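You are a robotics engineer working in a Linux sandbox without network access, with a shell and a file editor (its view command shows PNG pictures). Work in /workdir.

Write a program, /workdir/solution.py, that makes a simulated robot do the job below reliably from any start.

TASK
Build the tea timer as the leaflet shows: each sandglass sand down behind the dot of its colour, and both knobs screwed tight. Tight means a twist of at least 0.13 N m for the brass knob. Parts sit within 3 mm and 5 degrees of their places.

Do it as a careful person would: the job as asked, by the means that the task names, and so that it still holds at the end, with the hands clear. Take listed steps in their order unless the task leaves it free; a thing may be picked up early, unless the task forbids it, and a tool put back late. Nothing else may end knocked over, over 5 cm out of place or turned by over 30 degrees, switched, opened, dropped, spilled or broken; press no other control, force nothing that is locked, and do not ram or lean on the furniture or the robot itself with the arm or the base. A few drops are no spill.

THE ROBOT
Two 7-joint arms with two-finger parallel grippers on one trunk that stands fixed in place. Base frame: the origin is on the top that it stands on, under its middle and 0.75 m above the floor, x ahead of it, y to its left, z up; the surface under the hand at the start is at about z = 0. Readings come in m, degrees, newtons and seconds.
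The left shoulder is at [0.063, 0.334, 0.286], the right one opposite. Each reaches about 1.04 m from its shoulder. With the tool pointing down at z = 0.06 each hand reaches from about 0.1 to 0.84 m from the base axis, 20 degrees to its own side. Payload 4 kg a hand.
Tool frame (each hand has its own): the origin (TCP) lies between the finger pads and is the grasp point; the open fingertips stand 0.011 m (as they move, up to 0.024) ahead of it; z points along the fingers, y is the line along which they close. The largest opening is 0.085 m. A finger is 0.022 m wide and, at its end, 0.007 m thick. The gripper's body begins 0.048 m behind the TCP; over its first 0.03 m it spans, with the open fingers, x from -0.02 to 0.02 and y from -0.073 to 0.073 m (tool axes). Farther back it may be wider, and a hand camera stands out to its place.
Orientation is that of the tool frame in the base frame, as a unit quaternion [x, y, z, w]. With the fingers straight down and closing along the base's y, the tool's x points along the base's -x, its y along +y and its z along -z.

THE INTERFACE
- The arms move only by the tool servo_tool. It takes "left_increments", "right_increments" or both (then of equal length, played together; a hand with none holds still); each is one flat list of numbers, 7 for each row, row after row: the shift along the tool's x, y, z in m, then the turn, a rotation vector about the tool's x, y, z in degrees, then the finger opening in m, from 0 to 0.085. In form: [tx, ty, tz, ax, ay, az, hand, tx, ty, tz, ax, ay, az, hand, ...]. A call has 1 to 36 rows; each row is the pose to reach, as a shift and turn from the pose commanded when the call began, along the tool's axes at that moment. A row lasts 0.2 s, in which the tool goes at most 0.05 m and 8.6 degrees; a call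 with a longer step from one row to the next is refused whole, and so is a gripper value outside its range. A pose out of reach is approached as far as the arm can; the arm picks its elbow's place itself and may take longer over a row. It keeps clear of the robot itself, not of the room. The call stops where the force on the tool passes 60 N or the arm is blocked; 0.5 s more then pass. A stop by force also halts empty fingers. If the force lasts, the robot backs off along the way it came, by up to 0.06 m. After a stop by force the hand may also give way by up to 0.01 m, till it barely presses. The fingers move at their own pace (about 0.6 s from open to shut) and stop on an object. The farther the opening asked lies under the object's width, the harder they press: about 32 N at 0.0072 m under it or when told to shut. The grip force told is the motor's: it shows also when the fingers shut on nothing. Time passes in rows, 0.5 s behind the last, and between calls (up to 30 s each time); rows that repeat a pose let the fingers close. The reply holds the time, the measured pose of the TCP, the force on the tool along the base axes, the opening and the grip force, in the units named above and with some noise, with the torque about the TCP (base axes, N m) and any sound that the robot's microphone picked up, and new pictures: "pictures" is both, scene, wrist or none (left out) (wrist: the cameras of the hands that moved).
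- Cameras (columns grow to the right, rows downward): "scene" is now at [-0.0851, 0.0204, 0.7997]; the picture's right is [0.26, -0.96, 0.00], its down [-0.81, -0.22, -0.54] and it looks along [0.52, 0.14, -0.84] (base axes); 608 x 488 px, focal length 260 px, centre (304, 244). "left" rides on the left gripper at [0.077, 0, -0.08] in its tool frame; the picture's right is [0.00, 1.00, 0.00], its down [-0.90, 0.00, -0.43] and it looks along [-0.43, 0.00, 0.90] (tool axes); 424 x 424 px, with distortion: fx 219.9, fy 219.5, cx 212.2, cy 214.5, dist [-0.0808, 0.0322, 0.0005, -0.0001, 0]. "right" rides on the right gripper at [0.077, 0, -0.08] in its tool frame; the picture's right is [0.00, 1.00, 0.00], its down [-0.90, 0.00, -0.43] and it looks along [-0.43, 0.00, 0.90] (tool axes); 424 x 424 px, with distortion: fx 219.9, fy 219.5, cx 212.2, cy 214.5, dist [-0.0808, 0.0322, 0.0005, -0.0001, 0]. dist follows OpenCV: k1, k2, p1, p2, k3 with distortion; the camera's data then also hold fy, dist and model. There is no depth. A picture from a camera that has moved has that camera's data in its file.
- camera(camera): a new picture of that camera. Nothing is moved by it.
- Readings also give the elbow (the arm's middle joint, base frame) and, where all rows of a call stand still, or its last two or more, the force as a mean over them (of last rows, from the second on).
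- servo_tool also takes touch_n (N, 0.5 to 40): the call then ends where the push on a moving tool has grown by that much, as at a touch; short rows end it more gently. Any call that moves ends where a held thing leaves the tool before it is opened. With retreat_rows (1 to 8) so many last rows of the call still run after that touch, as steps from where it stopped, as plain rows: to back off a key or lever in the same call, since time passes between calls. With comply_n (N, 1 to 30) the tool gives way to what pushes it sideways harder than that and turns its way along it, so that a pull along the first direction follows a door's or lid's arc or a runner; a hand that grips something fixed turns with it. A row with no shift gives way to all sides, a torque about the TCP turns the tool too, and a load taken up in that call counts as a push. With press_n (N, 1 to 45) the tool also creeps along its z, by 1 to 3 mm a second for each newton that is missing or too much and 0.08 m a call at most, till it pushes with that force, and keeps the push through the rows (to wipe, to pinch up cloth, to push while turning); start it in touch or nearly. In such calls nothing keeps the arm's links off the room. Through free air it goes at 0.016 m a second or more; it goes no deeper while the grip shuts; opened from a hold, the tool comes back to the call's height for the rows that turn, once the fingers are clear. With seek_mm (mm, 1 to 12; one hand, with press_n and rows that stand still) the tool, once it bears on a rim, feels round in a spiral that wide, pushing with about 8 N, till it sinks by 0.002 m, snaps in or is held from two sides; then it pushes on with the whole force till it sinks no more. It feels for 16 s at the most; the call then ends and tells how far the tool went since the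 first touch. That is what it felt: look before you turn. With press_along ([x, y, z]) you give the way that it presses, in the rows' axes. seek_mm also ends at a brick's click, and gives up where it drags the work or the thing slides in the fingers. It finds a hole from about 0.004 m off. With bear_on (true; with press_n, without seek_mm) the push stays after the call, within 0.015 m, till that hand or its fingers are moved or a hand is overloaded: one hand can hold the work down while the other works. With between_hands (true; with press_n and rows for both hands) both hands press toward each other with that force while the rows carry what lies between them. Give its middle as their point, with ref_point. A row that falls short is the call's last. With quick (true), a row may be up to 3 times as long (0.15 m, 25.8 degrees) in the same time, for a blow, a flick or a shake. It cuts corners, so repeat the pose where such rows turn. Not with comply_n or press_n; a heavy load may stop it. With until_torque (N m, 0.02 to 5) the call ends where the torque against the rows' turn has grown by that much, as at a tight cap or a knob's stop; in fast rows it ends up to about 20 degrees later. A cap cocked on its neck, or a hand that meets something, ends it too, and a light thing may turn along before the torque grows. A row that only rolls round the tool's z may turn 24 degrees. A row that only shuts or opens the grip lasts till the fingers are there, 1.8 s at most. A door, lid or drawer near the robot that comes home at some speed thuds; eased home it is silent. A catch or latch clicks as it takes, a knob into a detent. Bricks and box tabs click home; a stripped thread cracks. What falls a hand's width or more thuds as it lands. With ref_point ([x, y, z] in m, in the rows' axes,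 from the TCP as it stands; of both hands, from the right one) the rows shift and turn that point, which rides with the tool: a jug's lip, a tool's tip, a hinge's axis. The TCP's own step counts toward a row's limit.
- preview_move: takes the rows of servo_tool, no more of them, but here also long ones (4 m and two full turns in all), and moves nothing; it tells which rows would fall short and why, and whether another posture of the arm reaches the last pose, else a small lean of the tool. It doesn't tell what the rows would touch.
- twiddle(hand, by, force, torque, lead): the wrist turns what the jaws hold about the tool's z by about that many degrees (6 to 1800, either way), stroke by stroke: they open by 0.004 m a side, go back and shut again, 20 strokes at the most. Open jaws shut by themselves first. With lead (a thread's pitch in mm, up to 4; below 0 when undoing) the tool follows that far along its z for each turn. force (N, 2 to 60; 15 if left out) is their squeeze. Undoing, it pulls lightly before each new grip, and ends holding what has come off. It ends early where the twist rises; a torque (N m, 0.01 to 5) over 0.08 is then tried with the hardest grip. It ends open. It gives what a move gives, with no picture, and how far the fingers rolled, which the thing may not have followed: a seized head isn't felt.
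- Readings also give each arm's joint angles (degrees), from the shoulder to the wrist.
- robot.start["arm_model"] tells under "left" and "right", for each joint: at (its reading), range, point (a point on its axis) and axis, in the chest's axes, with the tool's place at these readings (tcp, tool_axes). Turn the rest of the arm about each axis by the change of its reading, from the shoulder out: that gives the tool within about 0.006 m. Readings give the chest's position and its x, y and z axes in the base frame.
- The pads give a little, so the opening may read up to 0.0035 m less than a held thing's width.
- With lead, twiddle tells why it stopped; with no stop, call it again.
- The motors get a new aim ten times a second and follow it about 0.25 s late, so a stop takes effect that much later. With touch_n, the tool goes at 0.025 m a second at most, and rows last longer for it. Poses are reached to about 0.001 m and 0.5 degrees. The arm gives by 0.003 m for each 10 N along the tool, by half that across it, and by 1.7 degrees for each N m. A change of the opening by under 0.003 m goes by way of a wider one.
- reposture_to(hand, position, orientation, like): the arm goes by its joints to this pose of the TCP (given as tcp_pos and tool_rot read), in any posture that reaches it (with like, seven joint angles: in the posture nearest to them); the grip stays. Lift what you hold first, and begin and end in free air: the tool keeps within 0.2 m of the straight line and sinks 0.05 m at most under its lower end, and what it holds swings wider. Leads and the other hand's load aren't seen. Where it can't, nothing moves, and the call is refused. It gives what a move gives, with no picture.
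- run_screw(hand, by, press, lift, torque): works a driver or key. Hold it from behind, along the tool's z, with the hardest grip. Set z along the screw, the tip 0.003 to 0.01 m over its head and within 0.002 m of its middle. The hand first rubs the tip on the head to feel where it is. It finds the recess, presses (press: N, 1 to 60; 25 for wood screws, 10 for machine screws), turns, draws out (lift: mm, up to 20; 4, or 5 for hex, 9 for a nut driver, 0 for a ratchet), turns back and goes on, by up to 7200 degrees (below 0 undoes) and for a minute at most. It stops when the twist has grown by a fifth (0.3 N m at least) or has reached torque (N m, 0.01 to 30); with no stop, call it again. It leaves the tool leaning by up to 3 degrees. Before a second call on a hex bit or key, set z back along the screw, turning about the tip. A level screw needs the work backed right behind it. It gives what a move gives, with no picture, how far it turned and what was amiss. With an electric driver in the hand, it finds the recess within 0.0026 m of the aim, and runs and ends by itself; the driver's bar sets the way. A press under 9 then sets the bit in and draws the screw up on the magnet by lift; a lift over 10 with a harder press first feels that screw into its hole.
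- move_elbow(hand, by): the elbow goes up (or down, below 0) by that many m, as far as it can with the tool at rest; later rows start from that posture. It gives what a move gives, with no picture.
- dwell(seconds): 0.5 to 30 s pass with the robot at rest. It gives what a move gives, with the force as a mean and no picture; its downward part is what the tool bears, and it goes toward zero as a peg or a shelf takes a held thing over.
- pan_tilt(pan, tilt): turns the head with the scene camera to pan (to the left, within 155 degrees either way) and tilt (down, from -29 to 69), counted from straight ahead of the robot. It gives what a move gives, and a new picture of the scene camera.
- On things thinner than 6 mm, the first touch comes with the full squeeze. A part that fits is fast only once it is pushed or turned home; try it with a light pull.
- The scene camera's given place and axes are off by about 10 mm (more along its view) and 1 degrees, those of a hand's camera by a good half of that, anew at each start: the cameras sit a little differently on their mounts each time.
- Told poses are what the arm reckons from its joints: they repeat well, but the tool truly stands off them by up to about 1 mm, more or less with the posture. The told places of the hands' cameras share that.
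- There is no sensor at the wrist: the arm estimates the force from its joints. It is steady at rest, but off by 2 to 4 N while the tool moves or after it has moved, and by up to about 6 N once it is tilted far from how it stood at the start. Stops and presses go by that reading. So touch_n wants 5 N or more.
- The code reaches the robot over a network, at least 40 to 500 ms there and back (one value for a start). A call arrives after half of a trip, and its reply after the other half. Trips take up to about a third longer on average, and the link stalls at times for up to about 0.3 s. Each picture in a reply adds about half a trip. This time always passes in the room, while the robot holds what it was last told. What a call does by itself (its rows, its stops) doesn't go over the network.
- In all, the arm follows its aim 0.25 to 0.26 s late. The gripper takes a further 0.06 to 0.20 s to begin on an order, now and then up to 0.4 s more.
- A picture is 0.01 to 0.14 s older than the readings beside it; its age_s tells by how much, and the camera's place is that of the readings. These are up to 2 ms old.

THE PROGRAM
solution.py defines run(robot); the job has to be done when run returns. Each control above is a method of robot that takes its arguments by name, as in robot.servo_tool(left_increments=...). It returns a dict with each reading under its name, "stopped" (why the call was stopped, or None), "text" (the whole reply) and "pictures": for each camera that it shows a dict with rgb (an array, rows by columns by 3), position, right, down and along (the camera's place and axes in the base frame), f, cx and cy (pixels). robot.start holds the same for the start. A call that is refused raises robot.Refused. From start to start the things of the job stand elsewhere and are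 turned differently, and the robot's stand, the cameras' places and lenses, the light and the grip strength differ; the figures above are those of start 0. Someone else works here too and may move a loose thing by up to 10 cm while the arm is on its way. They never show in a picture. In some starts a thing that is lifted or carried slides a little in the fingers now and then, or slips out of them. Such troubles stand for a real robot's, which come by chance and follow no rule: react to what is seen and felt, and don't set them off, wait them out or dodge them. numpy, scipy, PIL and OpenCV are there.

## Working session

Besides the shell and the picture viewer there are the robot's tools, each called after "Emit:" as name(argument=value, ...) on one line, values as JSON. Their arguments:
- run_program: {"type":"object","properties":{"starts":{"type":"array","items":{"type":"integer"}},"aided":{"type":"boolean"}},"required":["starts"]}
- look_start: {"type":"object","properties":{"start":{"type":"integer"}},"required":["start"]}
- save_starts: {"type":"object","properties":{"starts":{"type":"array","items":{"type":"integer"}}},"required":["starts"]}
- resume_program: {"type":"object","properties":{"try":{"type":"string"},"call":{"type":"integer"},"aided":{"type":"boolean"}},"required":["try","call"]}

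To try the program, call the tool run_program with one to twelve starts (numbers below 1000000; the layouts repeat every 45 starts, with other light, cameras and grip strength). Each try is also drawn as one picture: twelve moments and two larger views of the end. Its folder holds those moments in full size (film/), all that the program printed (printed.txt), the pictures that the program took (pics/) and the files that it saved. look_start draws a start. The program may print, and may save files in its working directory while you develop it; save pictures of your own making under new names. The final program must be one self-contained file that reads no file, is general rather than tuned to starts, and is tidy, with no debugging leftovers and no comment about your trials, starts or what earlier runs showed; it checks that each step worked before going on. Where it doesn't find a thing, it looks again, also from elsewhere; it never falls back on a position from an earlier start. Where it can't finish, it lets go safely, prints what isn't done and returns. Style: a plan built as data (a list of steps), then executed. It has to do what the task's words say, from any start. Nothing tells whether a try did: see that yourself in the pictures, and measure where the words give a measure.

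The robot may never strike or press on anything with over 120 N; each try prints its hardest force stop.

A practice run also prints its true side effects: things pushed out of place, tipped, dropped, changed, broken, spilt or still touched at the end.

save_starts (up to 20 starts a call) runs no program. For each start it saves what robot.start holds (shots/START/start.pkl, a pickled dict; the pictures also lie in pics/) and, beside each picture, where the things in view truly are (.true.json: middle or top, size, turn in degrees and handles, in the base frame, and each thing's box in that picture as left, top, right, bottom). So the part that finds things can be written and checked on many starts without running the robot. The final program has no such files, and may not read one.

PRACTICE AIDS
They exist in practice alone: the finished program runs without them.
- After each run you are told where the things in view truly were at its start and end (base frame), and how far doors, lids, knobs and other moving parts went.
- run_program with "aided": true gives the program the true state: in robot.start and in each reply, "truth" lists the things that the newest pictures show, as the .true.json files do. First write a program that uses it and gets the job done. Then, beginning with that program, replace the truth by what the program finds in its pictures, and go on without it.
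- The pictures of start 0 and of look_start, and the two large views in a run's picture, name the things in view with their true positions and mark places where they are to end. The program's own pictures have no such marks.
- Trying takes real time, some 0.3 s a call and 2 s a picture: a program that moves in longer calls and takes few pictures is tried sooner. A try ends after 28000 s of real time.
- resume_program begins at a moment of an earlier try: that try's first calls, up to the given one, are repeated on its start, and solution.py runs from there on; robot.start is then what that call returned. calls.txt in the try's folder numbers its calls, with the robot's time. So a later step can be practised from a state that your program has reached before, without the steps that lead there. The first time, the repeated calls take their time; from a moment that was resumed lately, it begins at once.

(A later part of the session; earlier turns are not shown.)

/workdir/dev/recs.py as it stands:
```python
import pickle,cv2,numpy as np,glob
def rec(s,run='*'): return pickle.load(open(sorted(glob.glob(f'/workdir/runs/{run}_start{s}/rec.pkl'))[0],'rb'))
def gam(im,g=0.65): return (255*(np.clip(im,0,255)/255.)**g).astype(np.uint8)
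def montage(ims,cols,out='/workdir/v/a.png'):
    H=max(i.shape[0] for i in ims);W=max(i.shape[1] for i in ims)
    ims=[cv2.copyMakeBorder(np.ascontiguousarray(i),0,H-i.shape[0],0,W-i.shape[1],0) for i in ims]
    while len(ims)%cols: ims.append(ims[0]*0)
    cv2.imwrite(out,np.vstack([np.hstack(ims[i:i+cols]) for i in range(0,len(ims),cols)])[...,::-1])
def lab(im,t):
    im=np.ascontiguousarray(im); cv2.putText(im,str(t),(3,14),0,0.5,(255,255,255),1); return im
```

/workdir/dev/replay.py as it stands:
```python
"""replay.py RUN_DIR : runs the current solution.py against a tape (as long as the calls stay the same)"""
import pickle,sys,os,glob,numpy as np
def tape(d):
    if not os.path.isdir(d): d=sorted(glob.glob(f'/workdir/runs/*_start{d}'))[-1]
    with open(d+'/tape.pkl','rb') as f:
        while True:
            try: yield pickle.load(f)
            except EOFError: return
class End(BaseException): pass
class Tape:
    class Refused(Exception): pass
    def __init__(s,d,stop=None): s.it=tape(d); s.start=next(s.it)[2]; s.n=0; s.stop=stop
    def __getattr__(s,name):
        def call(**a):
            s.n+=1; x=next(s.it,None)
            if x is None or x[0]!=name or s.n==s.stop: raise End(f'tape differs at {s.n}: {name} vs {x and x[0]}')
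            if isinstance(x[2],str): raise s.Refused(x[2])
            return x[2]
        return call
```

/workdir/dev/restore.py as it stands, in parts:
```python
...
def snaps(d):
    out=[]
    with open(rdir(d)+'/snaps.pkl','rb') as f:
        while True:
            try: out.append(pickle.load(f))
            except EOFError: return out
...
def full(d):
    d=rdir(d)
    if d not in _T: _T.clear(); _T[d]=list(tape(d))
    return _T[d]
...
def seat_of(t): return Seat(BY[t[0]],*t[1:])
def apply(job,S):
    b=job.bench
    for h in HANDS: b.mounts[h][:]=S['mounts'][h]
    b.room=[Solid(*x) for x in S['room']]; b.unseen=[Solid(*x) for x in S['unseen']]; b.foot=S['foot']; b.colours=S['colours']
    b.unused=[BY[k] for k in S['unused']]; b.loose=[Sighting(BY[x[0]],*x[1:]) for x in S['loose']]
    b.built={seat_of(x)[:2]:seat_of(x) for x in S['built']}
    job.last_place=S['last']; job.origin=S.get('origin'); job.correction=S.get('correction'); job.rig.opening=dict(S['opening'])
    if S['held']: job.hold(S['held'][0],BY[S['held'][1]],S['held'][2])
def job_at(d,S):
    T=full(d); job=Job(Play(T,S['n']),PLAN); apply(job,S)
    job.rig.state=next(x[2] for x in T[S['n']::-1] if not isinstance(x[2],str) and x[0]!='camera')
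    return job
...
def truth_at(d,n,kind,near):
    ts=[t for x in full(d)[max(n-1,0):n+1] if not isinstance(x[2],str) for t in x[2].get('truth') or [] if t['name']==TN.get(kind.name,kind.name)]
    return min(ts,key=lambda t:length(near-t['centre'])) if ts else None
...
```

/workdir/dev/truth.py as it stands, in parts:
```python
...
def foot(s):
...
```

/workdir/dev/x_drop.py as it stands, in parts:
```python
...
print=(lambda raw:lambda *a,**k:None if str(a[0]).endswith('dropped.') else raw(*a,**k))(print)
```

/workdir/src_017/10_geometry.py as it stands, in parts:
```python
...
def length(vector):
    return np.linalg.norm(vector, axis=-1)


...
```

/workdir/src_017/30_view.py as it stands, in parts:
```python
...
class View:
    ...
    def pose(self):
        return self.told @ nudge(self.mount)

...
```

Emit:
run_program(starts=[1356,1360,1362,1363,1364,1368,1377,1378,1382,1384,1386,1393], aided=true)

```text
start 1356: the program ran to its end; ended at 1446 s after 689 calls; force stops 0; side effects: none; picture: runs/017_start1356/film.png
truly, at the start (base frame, m): red sandglass middle [0.261, 0.344, 0.056], turned -168.0 degrees; green sandglass middle [0.274, 0.222, 0.048], turned 24.0 degrees; yellow sandglass middle [0.351, 0.343, 0.056], turned 48.0 degrees; turned pillar middle [0.306, -0.067, 0.05], turned -94.0 degrees; turned pillar middle [0.3, -0.151, 0.05], turned -94.0 degrees; walnut top plate middle [0.185, -0.103, 0.022], turned -94.0 degrees; brass knob middle [0.253, -0.063, 0.018], turned 176.0 degrees; brass knob middle [0.23, -0.185, 0.018], turned -117.0 degrees; kettle lid middle [0.456, -0.072, 0.207], turned to 80.0 degrees (shut 0.0, open 80.0); kettle lid button middle [0.452, -0.095, 0.148], slid to -0.0 (shut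 0.0, open 0.003); electric kettle middle [0.461, -0.04, 0.074], turned -99.0 degrees; stoneware cup middle [0.419, 0.087, 0.035], turned 111.0 degrees; bottle cap middle [0.65, 0.573, 0.174], turned -52.0 degrees; earbud case lid middle [0.382, 0.546, 0.02], turned to -0.0 degrees (shut 0.0, open 100.0); kettle switch middle [0.451, -0.101, 0.016], turned to 0.0 degrees (shut 0.0, open 14.0); earbud case middle [0.382, 0.546, 0.007], turned -66.0 degrees
truly, at the end (base frame, m): red sandglass middle [0.246, 0.061, 0.066], turned 102.0 degrees; green sandglass middle [0.245, 0.14, 0.066], turned -1.0 degrees; yellow sandglass middle [0.246, 0.1, 0.066], turned 59.0 degrees; turned pillar middle [0.245, 0.027, 0.066], turned -83.0 degrees; turned pillar middle [0.245, 0.172, 0.066], turned 86.0 degrees; walnut top plate middle [0.245, 0.099, 0.114], turned -90.0 degrees; brass knob middle [0.245, 0.028, 0.135], turned -160.0 degrees; brass knob middle [0.245, 0.172, 0.135], turned -148.0 degrees
truly, parts that move: kettle lid turns from 0 (shut) to 80 (open) degrees: 80 at the start, 80 to 80 on the way, 80 at the end; kettle lid button slides from 0 (shut) to 3 (open) mm: -0 at the start, -0 to -0 on the way, -0 at the end; earbud case lid turns from 0 (shut) to 100 (open) degrees: -0 at the start, -0 to -0 on the way, -0 at the end; kettle switch turns from 0 (shut) to 14 (open) degrees: 0 at the start, 0 to 0 on the way, 0 at the end
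Try 1 to slip a pillar over the right rod: no hand can take the pillar as it lies.
The tea timer is built.
689 calls 183 pics 1446 s sim 2261 s real 128 s cpu

start 1360: the program ran to its end; ended at 1043 s after 482 calls; force stops 0; side effects: none; picture: runs/017_start1360/film.png
truly, at the start (base frame, m): red sandglass middle [0.258, 0.272, 0.057], turned -92.0 degrees; green sandglass middle [0.257, 0.125, 0.048], turned -96.0 degrees; yellow sandglass middle [0.344, 0.295, 0.056], turned -137.0 degrees; turned pillar middle [0.364, -0.198, 0.05], turned -90.0 degrees; turned pillar middle [0.364, -0.283, 0.05], turned -90.0 degrees; walnut top plate middle [0.246, -0.244, 0.022], turned -90.0 degrees; brass knob middle [0.329, -0.134, 0.01], turned 119.0 degrees; brass knob middle [0.311, -0.284, 0.018], turned -180.0 degrees; kettle lid middle [0.506, -0.172, 0.207], turned to 80.0 degrees (shut 0.0, open 80.0); kettle lid button middle [0.502, -0.195, 0.148], slid to -0.0 (shut 0.0, open 0.003); tea timer leaflet middle [0.682, 0.155, 0.147], turned -90.0 degrees; electric kettle middle [0.511, -0.14, 0.074], turned -99.0 degrees; earbud case lid middle [0.432, 0.446, 0.02], turned to -0.0 degrees (shut 0.0, open 100.0); stoneware cup middle [0.469, 0.075, 0.035], turned 44.0 degrees; earbud case middle [0.432, 0.446, 0.007], turned -66.0 degrees; sandglass board middle [0.306, 0.231, 0.008], turned -92.0 degrees
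truly, at the end (base frame, m): red sandglass middle [0.295, -0.039, 0.066], turned -139.0 degrees; green sandglass middle [0.295, 0.04, 0.066], turned 141.0 degrees; yellow sandglass middle [0.296, 0.001, 0.066], turned -122.0 degrees; turned pillar middle [0.423, -0.099, 0.009], turned -166.0 degrees; turned pillar middle [0.295, 0.072, 0.066], turned -37.0 degrees; walnut top plate middle [0.246, -0.244, 0.022], turned -90.0 degrees; brass knob middle [0.329, -0.134, 0.01], turned 119.0 degrees; brass knob middle [0.311, -0.284, 0.018], turned -180.0 degrees; slate timer foot middle [0.295, 0.0, 0.065], turned -90.0 degrees; stoneware cup middle [0.468, -0.013, 0.035], turned 111.0 degrees; stoneware cup middle [0.469, 0.075, 0.035], turned 44.0 degrees; sandglass board middle [0.306, 0.231, 0.008], turned -92.0 degrees; kettle lid middle [0.506, -0.172, 0.207], turned to 80.0 degrees (shut 0.0, open 80.0); pillar board middle [0.299, -0.244, 0.012], turned -90.0 degrees; electric kettle middle [0.511, -0.14, 0.074], turned -99.0 degrees; stoneware cup middle [0.568, -0.013, 0.035], turned -23.0 degrees
truly, parts that move: kettle lid turns from 0 (shut) to 80 (open) degrees: 80 at the start, 80 to 80 on the way, 80 at the end; kettle lid button slides from 0 (shut) to 3 (open) mm: -0 at the start, -0 to -0 on the way, -0 at the end; earbud case lid turns from 0 (shut) to 100 (open) degrees: -0 at the start, -0 to -0 on the way, -0 at the end; kettle switch turns from 0 (shut) to 14 (open) degrees: 0 at the start, 0 to 0 on the way, 0 at the end; top desk drawer slides from 0 (shut) to 360 (open) mm: 0 at the start, 0 to 0 on the way, 0 at the end
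Try 1 to slip a pillar over the right rod: the left arm was stopped: stopped (left hand): the held thing left the tool; the commanded pose is now the measured one.
Try 2 to slip a pillar over the right rod: no hand can take the pillar as it lies.
Try 3 to slip a pillar over the right rod: no hand can take the pillar as it lies.
Try 4 to slip a pillar over the right rod: no hand can take the pillar as it lies.
Try 5 to slip a pillar over the right rod: no hand can take the pillar as it lies.
Try 6 to slip a pillar over the right rod: no hand can take the pillar as it lies.
Not done: slip a pillar over the right rod; lay the top plate on; set a knob on the left rod; set a knob on the right rod.
482 calls 135 pics 1043 s sim 1627 s real 115 s cpu

start 1362: the program ran to its end; ended at 1212 s after 585 calls; force stops 0; side effects: none; picture: runs/017_start1362/film.png
truly, at the start (base frame, m): red sandglass middle [0.164, 0.282, 0.057], turned -90.0 degrees; green sandglass middle [0.209, 0.207, 0.057], turned -90.0 degrees; yellow sandglass middle [0.269, 0.276, 0.057], turned -90.0 degrees; turned pillar middle [0.324, -0.203, 0.05], turned -94.0 degrees; turned pillar middle [0.318, -0.288, 0.05], turned -94.0 degrees; walnut top plate middle [0.203, -0.24, 0.022], turned -94.0 degrees; brass knob middle [0.271, -0.2, 0.018], turned 176.0 degrees; brass knob middle [0.251, -0.318, 0.018], turned 135.0 degrees; kettle lid middle [0.456, -0.172, 0.207], turned to 80.0 degrees (shut 0.0, open 80.0); kettle lid button middle [0.452, -0.195, 0.148], slid to -0.0 (shut 0.0, open 0.003); tea timer leaflet middle [0.632, 0.155, 0.147], turned -90.0 degrees; stoneware cup middle [0.527, 0.079, 0.035], turned -90.0 degrees; electric kettle middle [0.461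, -0.14, 0.074], turned -99.0 degrees; stoneware cup middle [0.419, 0.075, 0.035], turned 44.0 degrees; bottle cap middle [0.65, 0.473, 0.174], turned -52.0 degrees; kettle base middle [0.512, 0.455, 0.015], turned -90.0 degrees
truly, at the end (base frame, m): red sandglass middle [0.244, -0.04, 0.066], turned 177.0 degrees; green sandglass middle [0.244, 0.04, 0.066], turned -119.0 degrees; yellow sandglass middle [0.244, 0.0, 0.066], turned -53.0 degrees; turned pillar middle [0.245, -0.072, 0.066], turned -97.0 degrees; turned pillar middle [0.244, 0.072, 0.066], turned 24.0 degrees; walnut top plate middle [0.244, -0.001, 0.114], turned -89.0 degrees; brass knob middle [0.245, -0.072, 0.135], turned 148.0 degrees; brass knob middle [0.244, 0.072, 0.135], turned -135.0 degrees
truly, parts that move: kettle lid turns from 0 (shut) to 80 (open) degrees: 80 at the start, 80 to 80 on the way, 80 at the end; kettle lid button slides from 0 (shut) to 3 (open) mm: -0 at the start, -0 to -0 on the way, -0 at the end; kettle switch turns from 0 (shut) to 14 (open) degrees: 0 at the start, 0 to 0 on the way, 0 at the end; earbud case lid turns from 0 (shut) to 100 (open) degrees: -0 at the start, -0 to -0 on the way, -0 at the end
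The tea timer is built.
585 calls 158 pics 1212 s sim 1977 s real 103 s cpu

start 1363: the program ran to its end; ended at 1249 s after 636 calls; force stops 0; side effects: none; picture: runs/017_start1363/film.png
truly, at the start (base frame, m): red sandglass middle [0.274, 0.199, 0.056], turned 16.0 degrees; green sandglass middle [0.279, 0.126, 0.057], turned -101.0 degrees; yellow sandglass middle [0.336, 0.208, 0.056], turned 126.0 degrees; turned pillar middle [0.352, -0.212, 0.05], turned -91.0 degrees; turned pillar middle [0.35, -0.297, 0.05], turned -91.0 degrees; walnut top plate middle [0.233, -0.255, 0.022], turned -91.0 degrees; brass knob middle [0.293, -0.224, 0.018], turned -114.0 degrees; brass knob middle [0.304, -0.32, 0.018], turned -110.0 degrees; kettle lid middle [0.504, -0.226, 0.207], turned to 80.0 degrees (shut 0.0, open 80.0); kettle lid button middle [0.504, -0.249, 0.148], slid to -0.0 (shut 0.0, open 0.003); electric kettle middle [0.505, -0.193, 0.074], turned -90.0 degrees; kettle switch middle [0.504, -0.255, 0.016], turned to 0.0 degrees (shut 0.0, open 14.0); stoneware cup middle [0.468, -0.063, 0.035], turned 111.0 degrees; stoneware cup middle [0.568, -0.063, 0.035], turned -23.0 degrees; stoneware cup middle [0.469, 0.025, 0.035], turned 44.0 degrees; pillar board middle [0.286, -0.256, 0.012], turned -91.0 degrees
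truly, at the end (base frame, m): red sandglass middle [0.296, -0.09, 0.066], turned -178.0 degrees; green sandglass middle [0.294, -0.01, 0.066], turned -150.0 degrees; yellow sandglass middle [0.295, -0.049, 0.066], turned 116.0 degrees; turned pillar middle [0.295, 0.022, 0.066], turned -91.0 degrees; turned pillar middle [0.295, -0.122, 0.066], turned -25.0 degrees; walnut top plate middle [0.295, -0.05, 0.114], turned -90.0 degrees; brass knob middle [0.295, -0.122, 0.135], turned -149.0 degrees; brass knob middle [0.295, 0.022, 0.135], turned -65.0 degrees
truly, parts that move: kettle lid turns from 0 (shut) to 80 (open) degrees: 80 at the start, 80 to 80 on the way, 80 at the end; kettle lid button slides from 0 (shut) to 3 (open) mm: -0 at the start, -0 to -0 on the way, -0 at the end; kettle switch turns from 0 (shut) to 14 (open) degrees: 0 at the start, 0 to 0 on the way, 0 at the end; top desk drawer slides from 0 (shut) to 360 (open) mm: 0 at the start, 0 to 0 on the way, 0 at the end; earbud case lid turns from 0 (shut) to 100 (open) degrees: -0 at the start, -0 to -0 on the way, -0 at the end
The tea timer is built.
636 calls 172 pics 1248 s sim 1984 s real 118 s cpu

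start 1364: the program ran to its end; ended at 1510 s after 655 calls; force stops 0; side effects: none; picture: runs/017_start1364/film.png
truly, at the start (base frame, m): red sandglass middle [0.211, 0.232, 0.057], turned -89.0 degrees; green sandglass middle [0.253, 0.197, 0.056], turned 15.0 degrees; yellow sandglass middle [0.316, 0.228, 0.057], turned -89.0 degrees; turned pillar middle [0.363, -0.21, 0.05], turned -117.0 degrees; turned pillar middle [0.325, -0.286, 0.05], turned -117.0 degrees; walnut top plate middle [0.238, -0.197, 0.022], turned -117.0 degrees; brass knob middle [0.334, -0.178, 0.018], turned 14.0 degrees; brass knob middle [0.262, -0.278, 0.018], turned 126.0 degrees; kettle lid middle [0.506, -0.172, 0.207], turned to 80.0 degrees (shut 0.0, open 80.0); kettle lid button middle [0.502, -0.195, 0.148], slid to -0.0 (shut 0.0, open 0.003); stoneware cup middle [0.469, 0.075, 0.035], turned 44.0 degrees; sandglass board middle [0.261, 0.192, 0.008], turned -89.0 degrees; tea timer leaflet middle [0.682, 0.155, 0.147], turned -90.0 degrees; stoneware cup middle [0.577, 0.079, 0.035], turned -90.0 degrees; electric kettle middle [0.511, -0.14, 0.074], turned -99.0 degrees; mobile phone middle [0.313, 0.379, 0.005], turned -84.0 degrees
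truly, at the end (base frame, m): red sandglass middle [0.294, -0.04, 0.066], turned -44.0 degrees; green sandglass middle [0.294, 0.04, 0.066], turned -15.0 degrees; yellow sandglass middle [0.295, 0.001, 0.066], turned -117.0 degrees; turned pillar middle [0.294, -0.072, 0.066], turned -91.0 degrees; turned pillar middle [0.295, 0.072, 0.066], turned -65.0 degrees; walnut top plate middle [0.295, 0.0, 0.114], turned -89.0 degrees; brass knob middle [0.086, -0.044, 0.01], turned 107.0 degrees; brass knob middle [0.294, 0.072, 0.135], turned 112.0 degrees
truly, parts that move: kettle lid turns from 0 (shut) to 80 (open) degrees: 80 at the start, 80 to 80 on the way, 80 at the end; kettle lid button slides from 0 (shut) to 3 (open) mm: -0 at the start, -0 to -0 on the way, -0 at the end; kettle switch turns from 0 (shut) to 14 (open) degrees: 0 at the start, 0 to 0 on the way, 0 at the end; top desk drawer slides from 0 (shut) to 360 (open) mm: 0 at the start, 0 to 0 on the way, 0 at the end; earbud case lid turns from 0 (shut) to 100 (open) degrees: -0 at the start, -0 to -0 on the way, -0 at the end; middle desk drawer slides from 0 (shut) to 360 (open) mm: 0 at the start, 0 to 0 on the way, 0 at the end
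Try 2 to lay the top plate on: the hands cannot pass the top plate between them.
Try 3 to lay the top plate on: the top plate is no longer where it was seen.
Try 4 to lay the top plate on: the hands cannot pass the top plate between them.
Try 1 to set a knob on the right rod: no hand can take the brass knob as it lies.
Try 2 to set a knob on the right rod: no hand can take the brass knob as it lies.
Try 3 to set a knob on the right rod: no hand can take the brass knob as it lies.
Try 4 to set a knob on the right rod: no hand can take the brass knob as it lies.
Try 5 to set a knob on the right rod: no hand can take the brass knob as it lies.
Try 6 to set a knob on the right rod: no hand can take the brass knob as it lies.
Not done: set a knob on the right rod.
655 calls 177 pics 1510 s sim 2241 s real 136 s cpu

start 1368: the program ran to its end; ended at 1183 s after 506 calls; force stops 0; side effects: none; picture: runs/017_start1368/film.png
truly, at the start (base frame, m): red sandglass middle [0.214, 0.308, 0.057], turned -97.0 degrees; green sandglass middle [0.229, 0.201, 0.056], turned -57.0 degrees; yellow sandglass middle [0.307, 0.315, 0.056], turned -170.0 degrees; turned pillar middle [0.345, -0.117, 0.05], turned -84.0 degrees; turned pillar middle [0.354, -0.202, 0.05], turned -84.0 degrees; walnut top plate middle [0.232, -0.174, 0.022], turned -84.0 degrees; brass knob middle [0.292, -0.123, 0.018], turned -174.0 degrees; brass knob middle [0.301, -0.207, 0.018], turned -174.0 degrees; kettle lid middle [0.506, -0.122, 0.207], turned to 80.0 degrees (shut 0.0, open 80.0); kettle lid button middle [0.502, -0.145, 0.148], slid to -0.0 (shut 0.0, open 0.003); tea timer leaflet middle [0.682, 0.205, 0.147], turned -90.0 degrees; electric kettle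 middle [0.511, -0.09, 0.074], turned -99.0 degrees; bottle cap middle [0.7, 0.523, 0.174], turned -52.0 degrees; kettle switch middle [0.501, -0.151, 0.016], turned to 0.0 degrees (shut 0.0, open 14.0); stoneware cup middle [0.469, 0.037, 0.035], turned 111.0 degrees; kettle base middle [0.562, 0.505, 0.015], turned -90.0 degrees
truly, at the end (base frame, m): red sandglass middle [0.294, 0.01, 0.066], turned -112.0 degrees; green sandglass middle [0.294, 0.09, 0.066], turned -131.0 degrees; yellow sandglass middle [0.296, 0.051, 0.066], turned 102.0 degrees; turned pillar middle [0.348, -0.01, 0.042], turned -110.0 degrees; turned pillar middle [0.295, 0.122, 0.066], turned 112.0 degrees; walnut top plate middle [0.232, -0.174, 0.022], turned -84.0 degrees; brass knob middle [0.292, -0.123, 0.018], turned -174.0 degrees; slate timer foot middle [0.295, 0.05, 0.065], turned -90.0 degrees; pillar board middle [0.285, -0.169, 0.012], turned -84.0 degrees; stoneware cup middle [0.469, 0.037, 0.035], turned 111.0 degrees; kettle lid middle [0.506, -0.122, 0.207], turned to 80.0 degrees (shut 0.0, open 80.0); stoneware cup middle [0.469, 0.125, 0.035], turned 44.0 degrees; electric kettle middle [0.511, -0.09, 0.074], turned -99.0 degrees; sandglass board middle [0.259, 0.262, 0.008], turned -97.0 degrees; kettle switch middle [0.501, -0.151, 0.016], turned to 0.0 degrees (shut 0.0, open 14.0); top desk drawer middle [0.159, -0.07, -0.137], slid to 0.0 (shut 0.0, open 0.36)
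truly, parts that move: kettle lid turns from 0 (shut) to 80 (open) degrees: 80 at the start, 80 to 80 on the way, 80 at the end; kettle lid button slides from 0 (shut) to 3 (open) mm: -0 at the start, -0 to -0 on the way, -0 at the end; kettle switch turns from 0 (shut) to 14 (open) degrees: 0 at the start, 0 to 0 on the way, 0 at the end; top desk drawer slides from 0 (shut) to 360 (open) mm: 0 at the start, 0 to 0 on the way, 0 at the end; earbud case lid turns from 0 (shut) to 100 (open) degrees: -0 at the start, -0 to -0 on the way, -0 at the end
Try 1 to slip a pillar over the right rod: no hand can take the pillar as it lies.
Try 2 to slip a pillar over the right rod: no hand can take the pillar as it lies.
Try 3 to slip a pillar over the right rod: no hand can take the pillar as it lies.
Try 4 to slip a pillar over the right rod: no hand can take the pillar as it lies.
Try 5 to slip a pillar over the right rod: no hand can take the pillar as it lies.
Try 6 to slip a pillar over the right rod: no hand can take the pillar as it lies.
Not done: slip a pillar over the right rod; lay the top plate on; set a knob on the left rod; set a knob on the right rod.
506 calls 150 pics 1182 s sim 1782 s real 134 s cpu

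start 1377: the program ran to its end; ended at 1133 s after 546 calls; force stops 0; side effects: none; picture: runs/017_start1377/film.png
truly, at the start (base frame, m): red sandglass middle [0.266, 0.263, 0.057], turned -91.0 degrees; green sandglass middle [0.318, 0.236, 0.056], turned 12.0 degrees; yellow sandglass middle [0.371, 0.257, 0.057], turned -91.0 degrees; turned pillar middle [0.335, -0.174, 0.05], turned -84.0 degrees; turned pillar middle [0.344, -0.258, 0.05], turned -84.0 degrees; walnut top plate middle [0.223, -0.231, 0.022], turned -84.0 degrees; brass knob middle [0.282, -0.179, 0.018], turned -174.0 degrees; brass knob middle [0.278, -0.293, 0.018], turned 16.0 degrees; kettle lid middle [0.506, -0.172, 0.207], turned to 80.0 degrees (shut 0.0, open 80.0); kettle lid button middle [0.502, -0.195, 0.148], slid to -0.0 (shut 0.0, open 0.003); electric kettle middle [0.511, -0.14, 0.074], turned -99.0 degrees; stoneware cup middle [0.468, -0.013, 0.035], turned 111.0 degrees; kettle switch middle [0.501, -0.201, 0.016], turned to 0.0 degrees (shut 0.0, open 14.0); stoneware cup middle [0.568, -0.013, 0.035], turned -23.0 degrees; stoneware cup middle [0.469, 0.075, 0.035], turned 44.0 degrees; sandglass board middle [0.316, 0.223, 0.008], turned -91.0 degrees
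truly, at the end (base frame, m): red sandglass middle [0.295, -0.04, 0.066], turned -121.0 degrees; green sandglass middle [0.295, 0.039, 0.066], turned -63.0 degrees; yellow sandglass middle [0.295, 0.0, 0.066], turned -166.0 degrees; turned pillar middle [0.294, 0.072, 0.066], turned -98.0 degrees; turned pillar middle [0.295, -0.072, 0.066], turned -23.0 degrees; walnut top plate middle [0.295, -0.001, 0.114], turned -90.0 degrees; brass knob middle [0.295, -0.072, 0.135], turned -135.0 degrees; brass knob middle [0.295, 0.072, 0.135], turned -29.0 degrees
truly, parts that move: kettle lid turns from 0 (shut) to 80 (open) degrees: 80 at the start, 80 to 80 on the way, 80 at the end; kettle lid button slides from 0 (shut) to 3 (open) mm: -0 at the start, -0 to -0 on the way, -0 at the end; kettle switch turns from 0 (shut) to 14 (open) degrees: 0 at the start, 0 to 0 on the way, 0 at the end; top desk drawer slides from 0 (shut) to 360 (open) mm: 0 at the start, 0 to 0 on the way, 0 at the end; earbud case lid turns from 0 (shut) to 100 (open) degrees: -0 at the start, -0 to -0 on the way, -0 at the end
The tea timer is built.
546 calls 155 pics 1133 s sim 1822 s real 96 s cpu

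start 1378: the program ran to its end; ended at 1338 s after 648 calls; force stops 0; side effects: none; picture: runs/017_start1378/film.png
truly, at the start (base frame, m): red sandglass middle [0.234, 0.232, 0.056], turned 53.0 degrees; green sandglass middle [0.299, 0.135, 0.048], turned -128.0 degrees; yellow sandglass middle [0.33, 0.255, 0.056], turned 150.0 degrees; turned pillar middle [0.339, -0.165, 0.05], turned -97.0 degrees; turned pillar middle [0.329, -0.249, 0.05], turned -97.0 degrees; walnut top plate middle [0.216, -0.196, 0.022], turned -97.0 degrees; brass knob middle [0.286, -0.159, 0.018], turned 173.0 degrees; brass knob middle [0.254, -0.276, 0.018], turned 79.0 degrees; kettle lid middle [0.506, -0.172, 0.207], turned to 80.0 degrees (shut 0.0, open 80.0); kettle lid button middle [0.502, -0.195, 0.148], slid to -0.0 (shut 0.0, open 0.003); stoneware cup middle [0.469, 0.075, 0.035], turned 44.0 degrees; stoneware cup middle [0.577, 0.079, 0.035], turned -90.0 degrees; tea timer leaflet middle [0.682, 0.155, 0.147], turned -90.0 degrees; stoneware cup middle [0.468, -0.013, 0.035], turned 111.0 degrees; sandglass board middle [0.295, 0.233, 0.008], turned -88.0 degrees; stoneware cup middle [0.568, -0.013, 0.035], turned -23.0 degrees
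truly, at the end (base frame, m): red sandglass middle [0.294, -0.041, 0.066], turned -80.0 degrees; green sandglass middle [0.294, 0.039, 0.066], turned 134.0 degrees; yellow sandglass middle [0.295, -0.001, 0.066], turned 165.0 degrees; turned pillar middle [0.295, 0.072, 0.066], turned -50.0 degrees; turned pillar middle [0.296, -0.072, 0.066], turned -157.0 degrees; walnut top plate middle [0.295, -0.001, 0.114], turned 91.0 degrees; brass knob middle [0.295, -0.072, 0.135], turned 130.0 degrees; brass knob middle [0.294, 0.072, 0.135], turned 152.0 degrees
truly, parts that move: kettle lid turns from 0 (shut) to 80 (open) degrees: 80 at the start, 80 to 80 on the way, 80 at the end; kettle lid button slides from 0 (shut) to 3 (open) mm: -0 at the start, -0 to -0 on the way, -0 at the end; kettle switch turns from 0 (shut) to 14 (open) degrees: 0 at the start, 0 to 0 on the way, 0 at the end; top desk drawer slides from 0 (shut) to 360 (open) mm: 0 at the start, 0 to 0 on the way, 0 at the end; earbud case lid turns from 0 (shut) to 100 (open) degrees: -0 at the start, -0 to -0 on the way, -0 at the end
The tea timer is built.
648 calls 174 pics 1338 s sim 2123 s real 111 s cpu

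start 1382: the program ran to its end; ended at 1098 s after 443 calls; force stops 0; side effects: none; picture: runs/017_start1382/film.png
truly, at the start (base frame, m): red sandglass middle [0.208, 0.326, 0.057], turned -88.0 degrees; green sandglass middle [0.327, 0.172, 0.048], turned -22.0 degrees; yellow sandglass middle [0.313, 0.324, 0.057], turned -88.0 degrees; turned pillar middle [0.333, -0.13, 0.05], turned -103.0 degrees; turned pillar middle [0.313, -0.213, 0.05], turned -103.0 degrees; walnut top plate middle [0.208, -0.147, 0.022], turned -103.0 degrees; brass knob middle [0.282, -0.118, 0.018], turned 167.0 degrees; brass knob middle [0.279, -0.168, 0.018], turned -89.0 degrees; kettle lid middle [0.456, -0.122, 0.207], turned to 80.0 degrees (shut 0.0, open 80.0); kettle lid button middle [0.452, -0.145, 0.148], slid to -0.0 (shut 0.0, open 0.003); electric kettle middle [0.461, -0.09, 0.074], turned -99.0 degrees; kettle switch middle [0.451, -0.151, 0.016], turned to 0.0 degrees (shut 0.0, open 14.0); tea timer leaflet middle [0.632, 0.205, 0.147], turned -90.0 degrees; stoneware cup middle [0.419, 0.037, 0.035], turned 111.0 degrees; stoneware cup middle [0.518, 0.037, 0.035], turned -23.0 degrees; earbud case lid middle [0.382, 0.496, 0.02], turned to -0.0 degrees (shut 0.0, open 100.0)
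truly, at the end (base frame, m): red sandglass middle [0.244, 0.01, 0.066], turned -58.0 degrees; green sandglass middle [0.245, 0.09, 0.066], turned -97.0 degrees; yellow sandglass middle [0.244, 0.051, 0.066], turned -58.0 degrees; turned pillar middle [0.246, -0.022, 0.066], turned -83.0 degrees; turned pillar middle [0.245, 0.122, 0.066], turned -43.0 degrees; walnut top plate middle [0.316, 0.006, 0.017], turned -104.0 degrees; brass knob middle [0.282, -0.118, 0.018], turned 167.0 degrees; brass knob middle [0.279, -0.168, 0.018], turned -89.0 degrees; slate timer foot middle [0.245, 0.05, 0.065], turned -90.0 degrees; stoneware cup middle [0.419, 0.125, 0.035], turned 44.0 degrees; stoneware cup middle [0.419, 0.037, 0.035], turned 111.0 degrees; kettle lid middle [0.456, -0.122, 0.207], turned to 80.0 degrees (shut 0.0, open 80.0); sandglass board middle [0.259, 0.288, 0.008], turned -88.0 degrees; electric kettle middle [0.461, -0.09, 0.074], turned -99.0 degrees; stoneware cup middle [0.518, 0.037, 0.035], turned -23.0 degrees; stoneware cup middle [0.527, 0.129, 0.035], turned -90.0 degrees
truly, parts that move: kettle lid turns from 0 (shut) to 80 (open) degrees: 80 at the start, 80 to 80 on the way, 80 at the end; kettle lid button slides from 0 (shut) to 3 (open) mm: -0 at the start, -0 to -0 on the way, -0 at the end; kettle switch turns from 0 (shut) to 14 (open) degrees: 0 at the start, 0 to 0 on the way, 0 at the end; earbud case lid turns from 0 (shut) to 100 (open) degrees: -0 at the start, -0 to -0 on the way, -0 at the end
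Try 2 to lay the top plate on: no hand can take the top plate as it lies.
Try 3 to lay the top plate on: no hand can take the top plate as it lies.
Try 4 to lay the top plate on: no hand can take the top plate as it lies.
Try 5 to lay the top plate on: no hand can take the top plate as it lies.
Try 6 to lay the top plate on: no hand can take the top plate as it lies.
Not done: lay the top plate on; set a knob on the left rod; set a knob on the right rod.
443 calls 134 pics 1098 s sim 1662 s real 120 s cpu

start 1384: the program ran to its end; ended at 1300 s after 649 calls; force stops 0; side effects: none; picture: runs/017_start1384/film.png
truly, at the start (base frame, m): red sandglass middle [0.251, 0.319, 0.057], turned -91.0 degrees; green sandglass middle [0.375, 0.126, 0.048], turned -62.0 degrees; yellow sandglass middle [0.362, 0.341, 0.056], turned -20.0 degrees; turned pillar middle [0.338, -0.167, 0.05], turned -91.0 degrees; turned pillar middle [0.337, -0.252, 0.05], turned -91.0 degrees; walnut top plate middle [0.219, -0.21, 0.022], turned -91.0 degrees; brass knob middle [0.39, -0.061, 0.01], turned -32.0 degrees; brass knob middle [0.284, -0.251, 0.018], turned 179.0 degrees; kettle lid middle [0.506, -0.122, 0.207], turned to 80.0 degrees (shut 0.0, open 80.0); kettle lid button middle [0.502, -0.145, 0.148], slid to -0.0 (shut 0.0, open 0.003); tea timer leaflet middle [0.682, 0.205, 0.147], turned -90.0 degrees; electric kettle middle [0.511, -0.09, 0.074], turned -99.0 degrees; stoneware cup middle [0.469, 0.125, 0.035], turned 44.0 degrees; stoneware cup middle [0.469, 0.037, 0.035], turned 111.0 degrees; stoneware cup middle [0.577, 0.129, 0.035], turned -90.0 degrees; slate timer foot middle [0.295, 0.05, 0.065], turned -90.0 degrees
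truly, at the end (base frame, m): red sandglass middle [0.295, 0.01, 0.066], turned -124.0 degrees; green sandglass middle [0.295, 0.091, 0.066], turned 13.0 degrees; yellow sandglass middle [0.294, 0.05, 0.066], turned -49.0 degrees; turned pillar middle [0.295, -0.023, 0.066], turned -113.0 degrees; turned pillar middle [0.294, 0.122, 0.066], turned 23.0 degrees; walnut top plate middle [0.294, 0.049, 0.114], turned -89.0 degrees; brass knob middle [0.294, 0.122, 0.135], turned 42.0 degrees; brass knob middle [0.295, -0.022, 0.135], turned 31.0 degrees
truly, parts that move: kettle lid turns from 0 (shut) to 80 (open) degrees: 80 at the start, 80 to 80 on the way, 80 at the end; kettle lid button slides from 0 (shut) to 3 (open) mm: -0 at the start, -0 to -0 on the way, -0 at the end; kettle switch turns from 0 (shut) to 14 (open) degrees: 0 at the start, 0 to 0 on the way, 0 at the end; top desk drawer slides from 0 (shut) to 360 (open) mm: 0 at the start, 0 to 0 on the way, 0 at the end; earbud case lid turns from 0 (shut) to 100 (open) degrees: -0 at the start, -0 to -0 on the way, -0 at the end
Try 1 to set a knob on the right rod: the left arm was stopped: stopped (left hand): the held thing left the tool; the commanded pose is now the measured one.
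Try 3 to set a knob on the right rod: no hand can take the brass knob as it lies.
The tea timer is built.
649 calls 175 pics 1300 s sim 2084 s real 124 s cpu

start 1386: the program ran to its end; ended at 520 s after 244 calls; force stops 0; side effects: none; picture: runs/017_start1386/film.png
truly, at the start (base frame, m): red sandglass middle [0.255, 0.265, 0.057], turned -90.0 degrees; green sandglass middle [0.224, 0.137, 0.048], turned -180.0 degrees; yellow sandglass middle [0.36, 0.26, 0.057], turned -90.0 degrees; turned pillar middle [0.389, -0.208, 0.05], turned -92.0 degrees; turned pillar middle [0.386, -0.293, 0.05], turned -92.0 degrees; walnut top plate middle [0.27, -0.25, 0.022], turned -92.0 degrees; brass knob middle [0.378, -0.122, 0.01], turned 117.0 degrees; brass knob middle [0.333, -0.254, 0.018], turned 40.0 degrees; kettle lid middle [0.506, -0.172, 0.207], turned to 80.0 degrees (shut 0.0, open 80.0); kettle lid button middle [0.502, -0.195, 0.148], slid to -0.0 (shut 0.0, open 0.003); electric kettle middle [0.511, -0.14, 0.074], turned -99.0 degrees; kettle switch middle [0.501, -0.201, 0.016], turned to 0.0 degrees (shut 0.0, open 14.0); stoneware cup middle [0.469, 0.075, 0.035], turned 44.0 degrees; sandglass board middle [0.305, 0.225, 0.008], turned -90.0 degrees; stoneware cup middle [0.469, -0.013, 0.035], turned 111.0 degrees; pillar board middle [0.323, -0.252, 0.012], turned -92.0 degrees
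truly, at the end (base frame, m): red sandglass middle [0.294, -0.041, 0.066], turned -165.0 degrees; green sandglass middle [0.294, 0.039, 0.066], turned 106.0 degrees; yellow sandglass middle [0.429, -0.04, 0.012], turned 10.0 degrees; turned pillar middle [0.389, -0.208, 0.05], turned -92.0 degrees; turned pillar middle [0.386, -0.293, 0.05], turned -92.0 degrees; walnut top plate middle [0.27, -0.25, 0.022], turned -92.0 degrees; brass knob middle [0.378, -0.122, 0.01], turned 117.0 degrees; brass knob middle [0.333, -0.254, 0.018], turned 40.0 degrees; stoneware cup middle [0.469, -0.013, 0.035], turned 111.0 degrees; stoneware cup middle [0.469, 0.075, 0.035], turned 44.0 degrees; slate timer foot middle [0.295, 0.0, 0.065], turned -90.0 degrees; stoneware cup middle [0.568, -0.013, 0.035], turned -23.0 degrees; electric kettle middle [0.511, -0.14, 0.074], turned -99.0 degrees; stoneware cup middle [0.577, 0.079, 0.035], turned -90.0 degrees; kettle lid middle [0.506, -0.172, 0.207], turned to 80.0 degrees (shut 0.0, open 80.0); kettle switch middle [0.501, -0.201, 0.016], turned to 0.0 degrees (shut 0.0, open 14.0)
truly, parts that move: kettle lid turns from 0 (shut) to 80 (open) degrees: 80 at the start, 80 to 80 on the way, 80 at the end; kettle lid button slides from 0 (shut) to 3 (open) mm: -0 at the start, -0 to -0 on the way, -0 at the end; kettle switch turns from 0 (shut) to 14 (open) degrees: 0 at the start, 0 to 0 on the way, 0 at the end; top desk drawer slides from 0 (shut) to 360 (open) mm: 0 at the start, 0 to 0 on the way, 0 at the end; earbud case lid turns from 0 (shut) to 100 (open) degrees: -0 at the start, -0 to -0 on the way, -0 at the end
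Try 2 to stand the yellow sandglass behind its dot: no hand can take the yellow sandglass as it lies.
Try 3 to stand the yellow sandglass behind its dot: no hand can take the yellow sandglass as it lies.
Try 4 to stand the yellow sandglass behind its dot: no hand can take the yellow sandglass as it lies.
Try 5 to stand the yellow sandglass behind its dot: no hand can take the yellow sandglass as it lies.
Try 6 to stand the yellow sandglass behind its dot: no hand can take the yellow sandglass as it lies.
Not done: stand the yellow sandglass behind its dot; slip a pillar over the left rod; slip a pillar over the right rod; lay the top plate on; set a knob on the left rod; set a knob on the right rod.
244 calls 79 pics 519 s sim 772 s real 46 s cpu

start 1393: the program ran to its end; ended at 1285 s after 564 calls; force stops 0; side effects: none; picture: runs/017_start1393/film.png
truly, at the start (base frame, m): red sandglass middle [0.233, 0.22, 0.057], turned -85.0 degrees; green sandglass middle [0.289, 0.188, 0.056], turned -19.0 degrees; yellow sandglass middle [0.338, 0.224, 0.057], turned -85.0 degrees; turned pillar middle [0.367, -0.257, 0.05], turned -88.0 degrees; turned pillar middle [0.369, -0.342, 0.05], turned -88.0 degrees; walnut top plate middle [0.25, -0.305, 0.022], turned -88.0 degrees; brass knob middle [0.314, -0.259, 0.018], turned -178.0 degrees; brass knob middle [0.323, -0.326, 0.018], turned 132.0 degrees; kettle lid middle [0.506, -0.222, 0.207], turned to 80.0 degrees (shut 0.0, open 80.0); kettle lid button middle [0.502, -0.245, 0.148], slid to -0.0 (shut 0.0, open 0.003); stoneware cup middle [0.469, 0.025, 0.035], turned 44.0 degrees; electric kettle middle [0.511, -0.19, 0.074], turned -99.0 degrees; tea timer leaflet middle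 [0.682, 0.105, 0.147], turned -90.0 degrees; stoneware cup middle [0.577, 0.029, 0.035], turned -90.0 degrees; kettle switch middle [0.501, -0.251, 0.016], turned to 0.0 degrees (shut 0.0, open 14.0); stoneware cup middle [0.468, -0.063, 0.035], turned 111.0 degrees
truly, at the end (base frame, m): red sandglass middle [0.294, -0.09, 0.066], turned -141.0 degrees; green sandglass middle [0.294, -0.01, 0.066], turned -64.0 degrees; yellow sandglass middle [0.295, -0.05, 0.066], turned -44.0 degrees; turned pillar middle [0.296, 0.022, 0.066], turned -43.0 degrees; turned pillar middle [0.294, -0.123, 0.066], turned 47.0 degrees; walnut top plate middle [0.295, -0.051, 0.114], turned -90.0 degrees; brass knob middle [0.294, -0.122, 0.135], turned 63.0 degrees; brass knob middle [0.295, 0.022, 0.135], turned 103.0 degrees
truly, parts that move: kettle lid turns from 0 (shut) to 80 (open) degrees: 80 at the start, 80 to 80 on the way, 80 at the end; kettle lid button slides from 0 (shut) to 3 (open) mm: -0 at the start, -0 to -0 on the way, -0 at the end; kettle switch turns from 0 (shut) to 14 (open) degrees: 0 at the start, 0 to 0 on the way, 0 at the end; top desk drawer slides from 0 (shut) to 360 (open) mm: 0 at the start, 0 to 0 on the way, 0 at the end; earbud case lid turns from 0 (shut) to 100 (open) degrees: -0 at the start, -0 to -0 on the way, -0 at the end
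The tea timer is built.
564 calls 154 pics 1284 s sim 1999 s real 105 s cpu
```

```bash
cd /workdir
grep -c DROP runs/017_start*/log.txt | cut -d: -f2 | paste -sd+ | bc; cd dev; cat > t46.py <<'EOF'
"""t46.py dirs : the last review of a run (job, part, seat), and a picture of it"""
from restore import *
def last_case(d,n=10**6):
    S=[s for s in snaps(d) if s['name']=='review' and s['n']<=n][-1]; job=job_at(d,S)
    F=[s for s in snaps(d) if s['name']=='fetch' and s['n']<=S['n']][-1]; seat=seat_of(F['seat'])
    after=[s for s in snaps(d) if s['n']>=S['n'] and s['name']!='review']
    if after: apply(job,after[0])
    part=min((p for p in job.bench.loose if p.kind is seat.kind),key=lambda p:length(p.pose[:3,3]-job.last_place))
    return job,part,seat,S['n']
if __name__=='__main__':
    ims=[]
    for d in sys.argv[1:]:
        job,part,seat,n=last_case(d); T=full(d); t=truth_at(d,n,part.kind,part.pose[:3,3])
        print(d,n,part.kind.name,f'{part.merit:.2f}',(part.pose[:3,3]-job.bench.foot[:3,3])*1000,'axis',part.pose[:3,2]*100,'true',t and (np.array(t['centre'])-job.bench.foot[:3,3])*1000,t and t['tilt'])
        name,a,r=T[n]; ims.append(lab(gam(r['pictures'][a['camera']]['rgb'])[::-1,::-1],f'{d} call {n}'))
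    montage(ims,3)
EOF
python t46.py 1360 1364 1368 1382 1386
```

```text
1360 473 pillar 0.74 [128.2 -99.    8.4] axis [-23.8  97.1   1.1] true [128.  -98.8   9.2] 90
1364 651 brass knob 0.95 [-208.   -44.4    8.5] axis [  -0.     0.1 -100. ] true [-208.2  -44.1   10.4] 180
1368 497 pillar 0.68 [ -68.4 -189.5    4.9] axis [  8.5 -99.6  -0.4] true [ 52.3 -60.4  42. ] 0
1382 435 top plate 0.70 [ 70.9 -44.9  16.7] axis [ 54.5 -14.9  82.5] true [ 72.  -44.9  17.2] 37
1386 234 yellow sandglass 0.80 [134.1 -39.9  11.2] axis [ 18.5 -98.3  -0.2] true [134.5 -39.2  12.1] 90bash: bc: command not found
```

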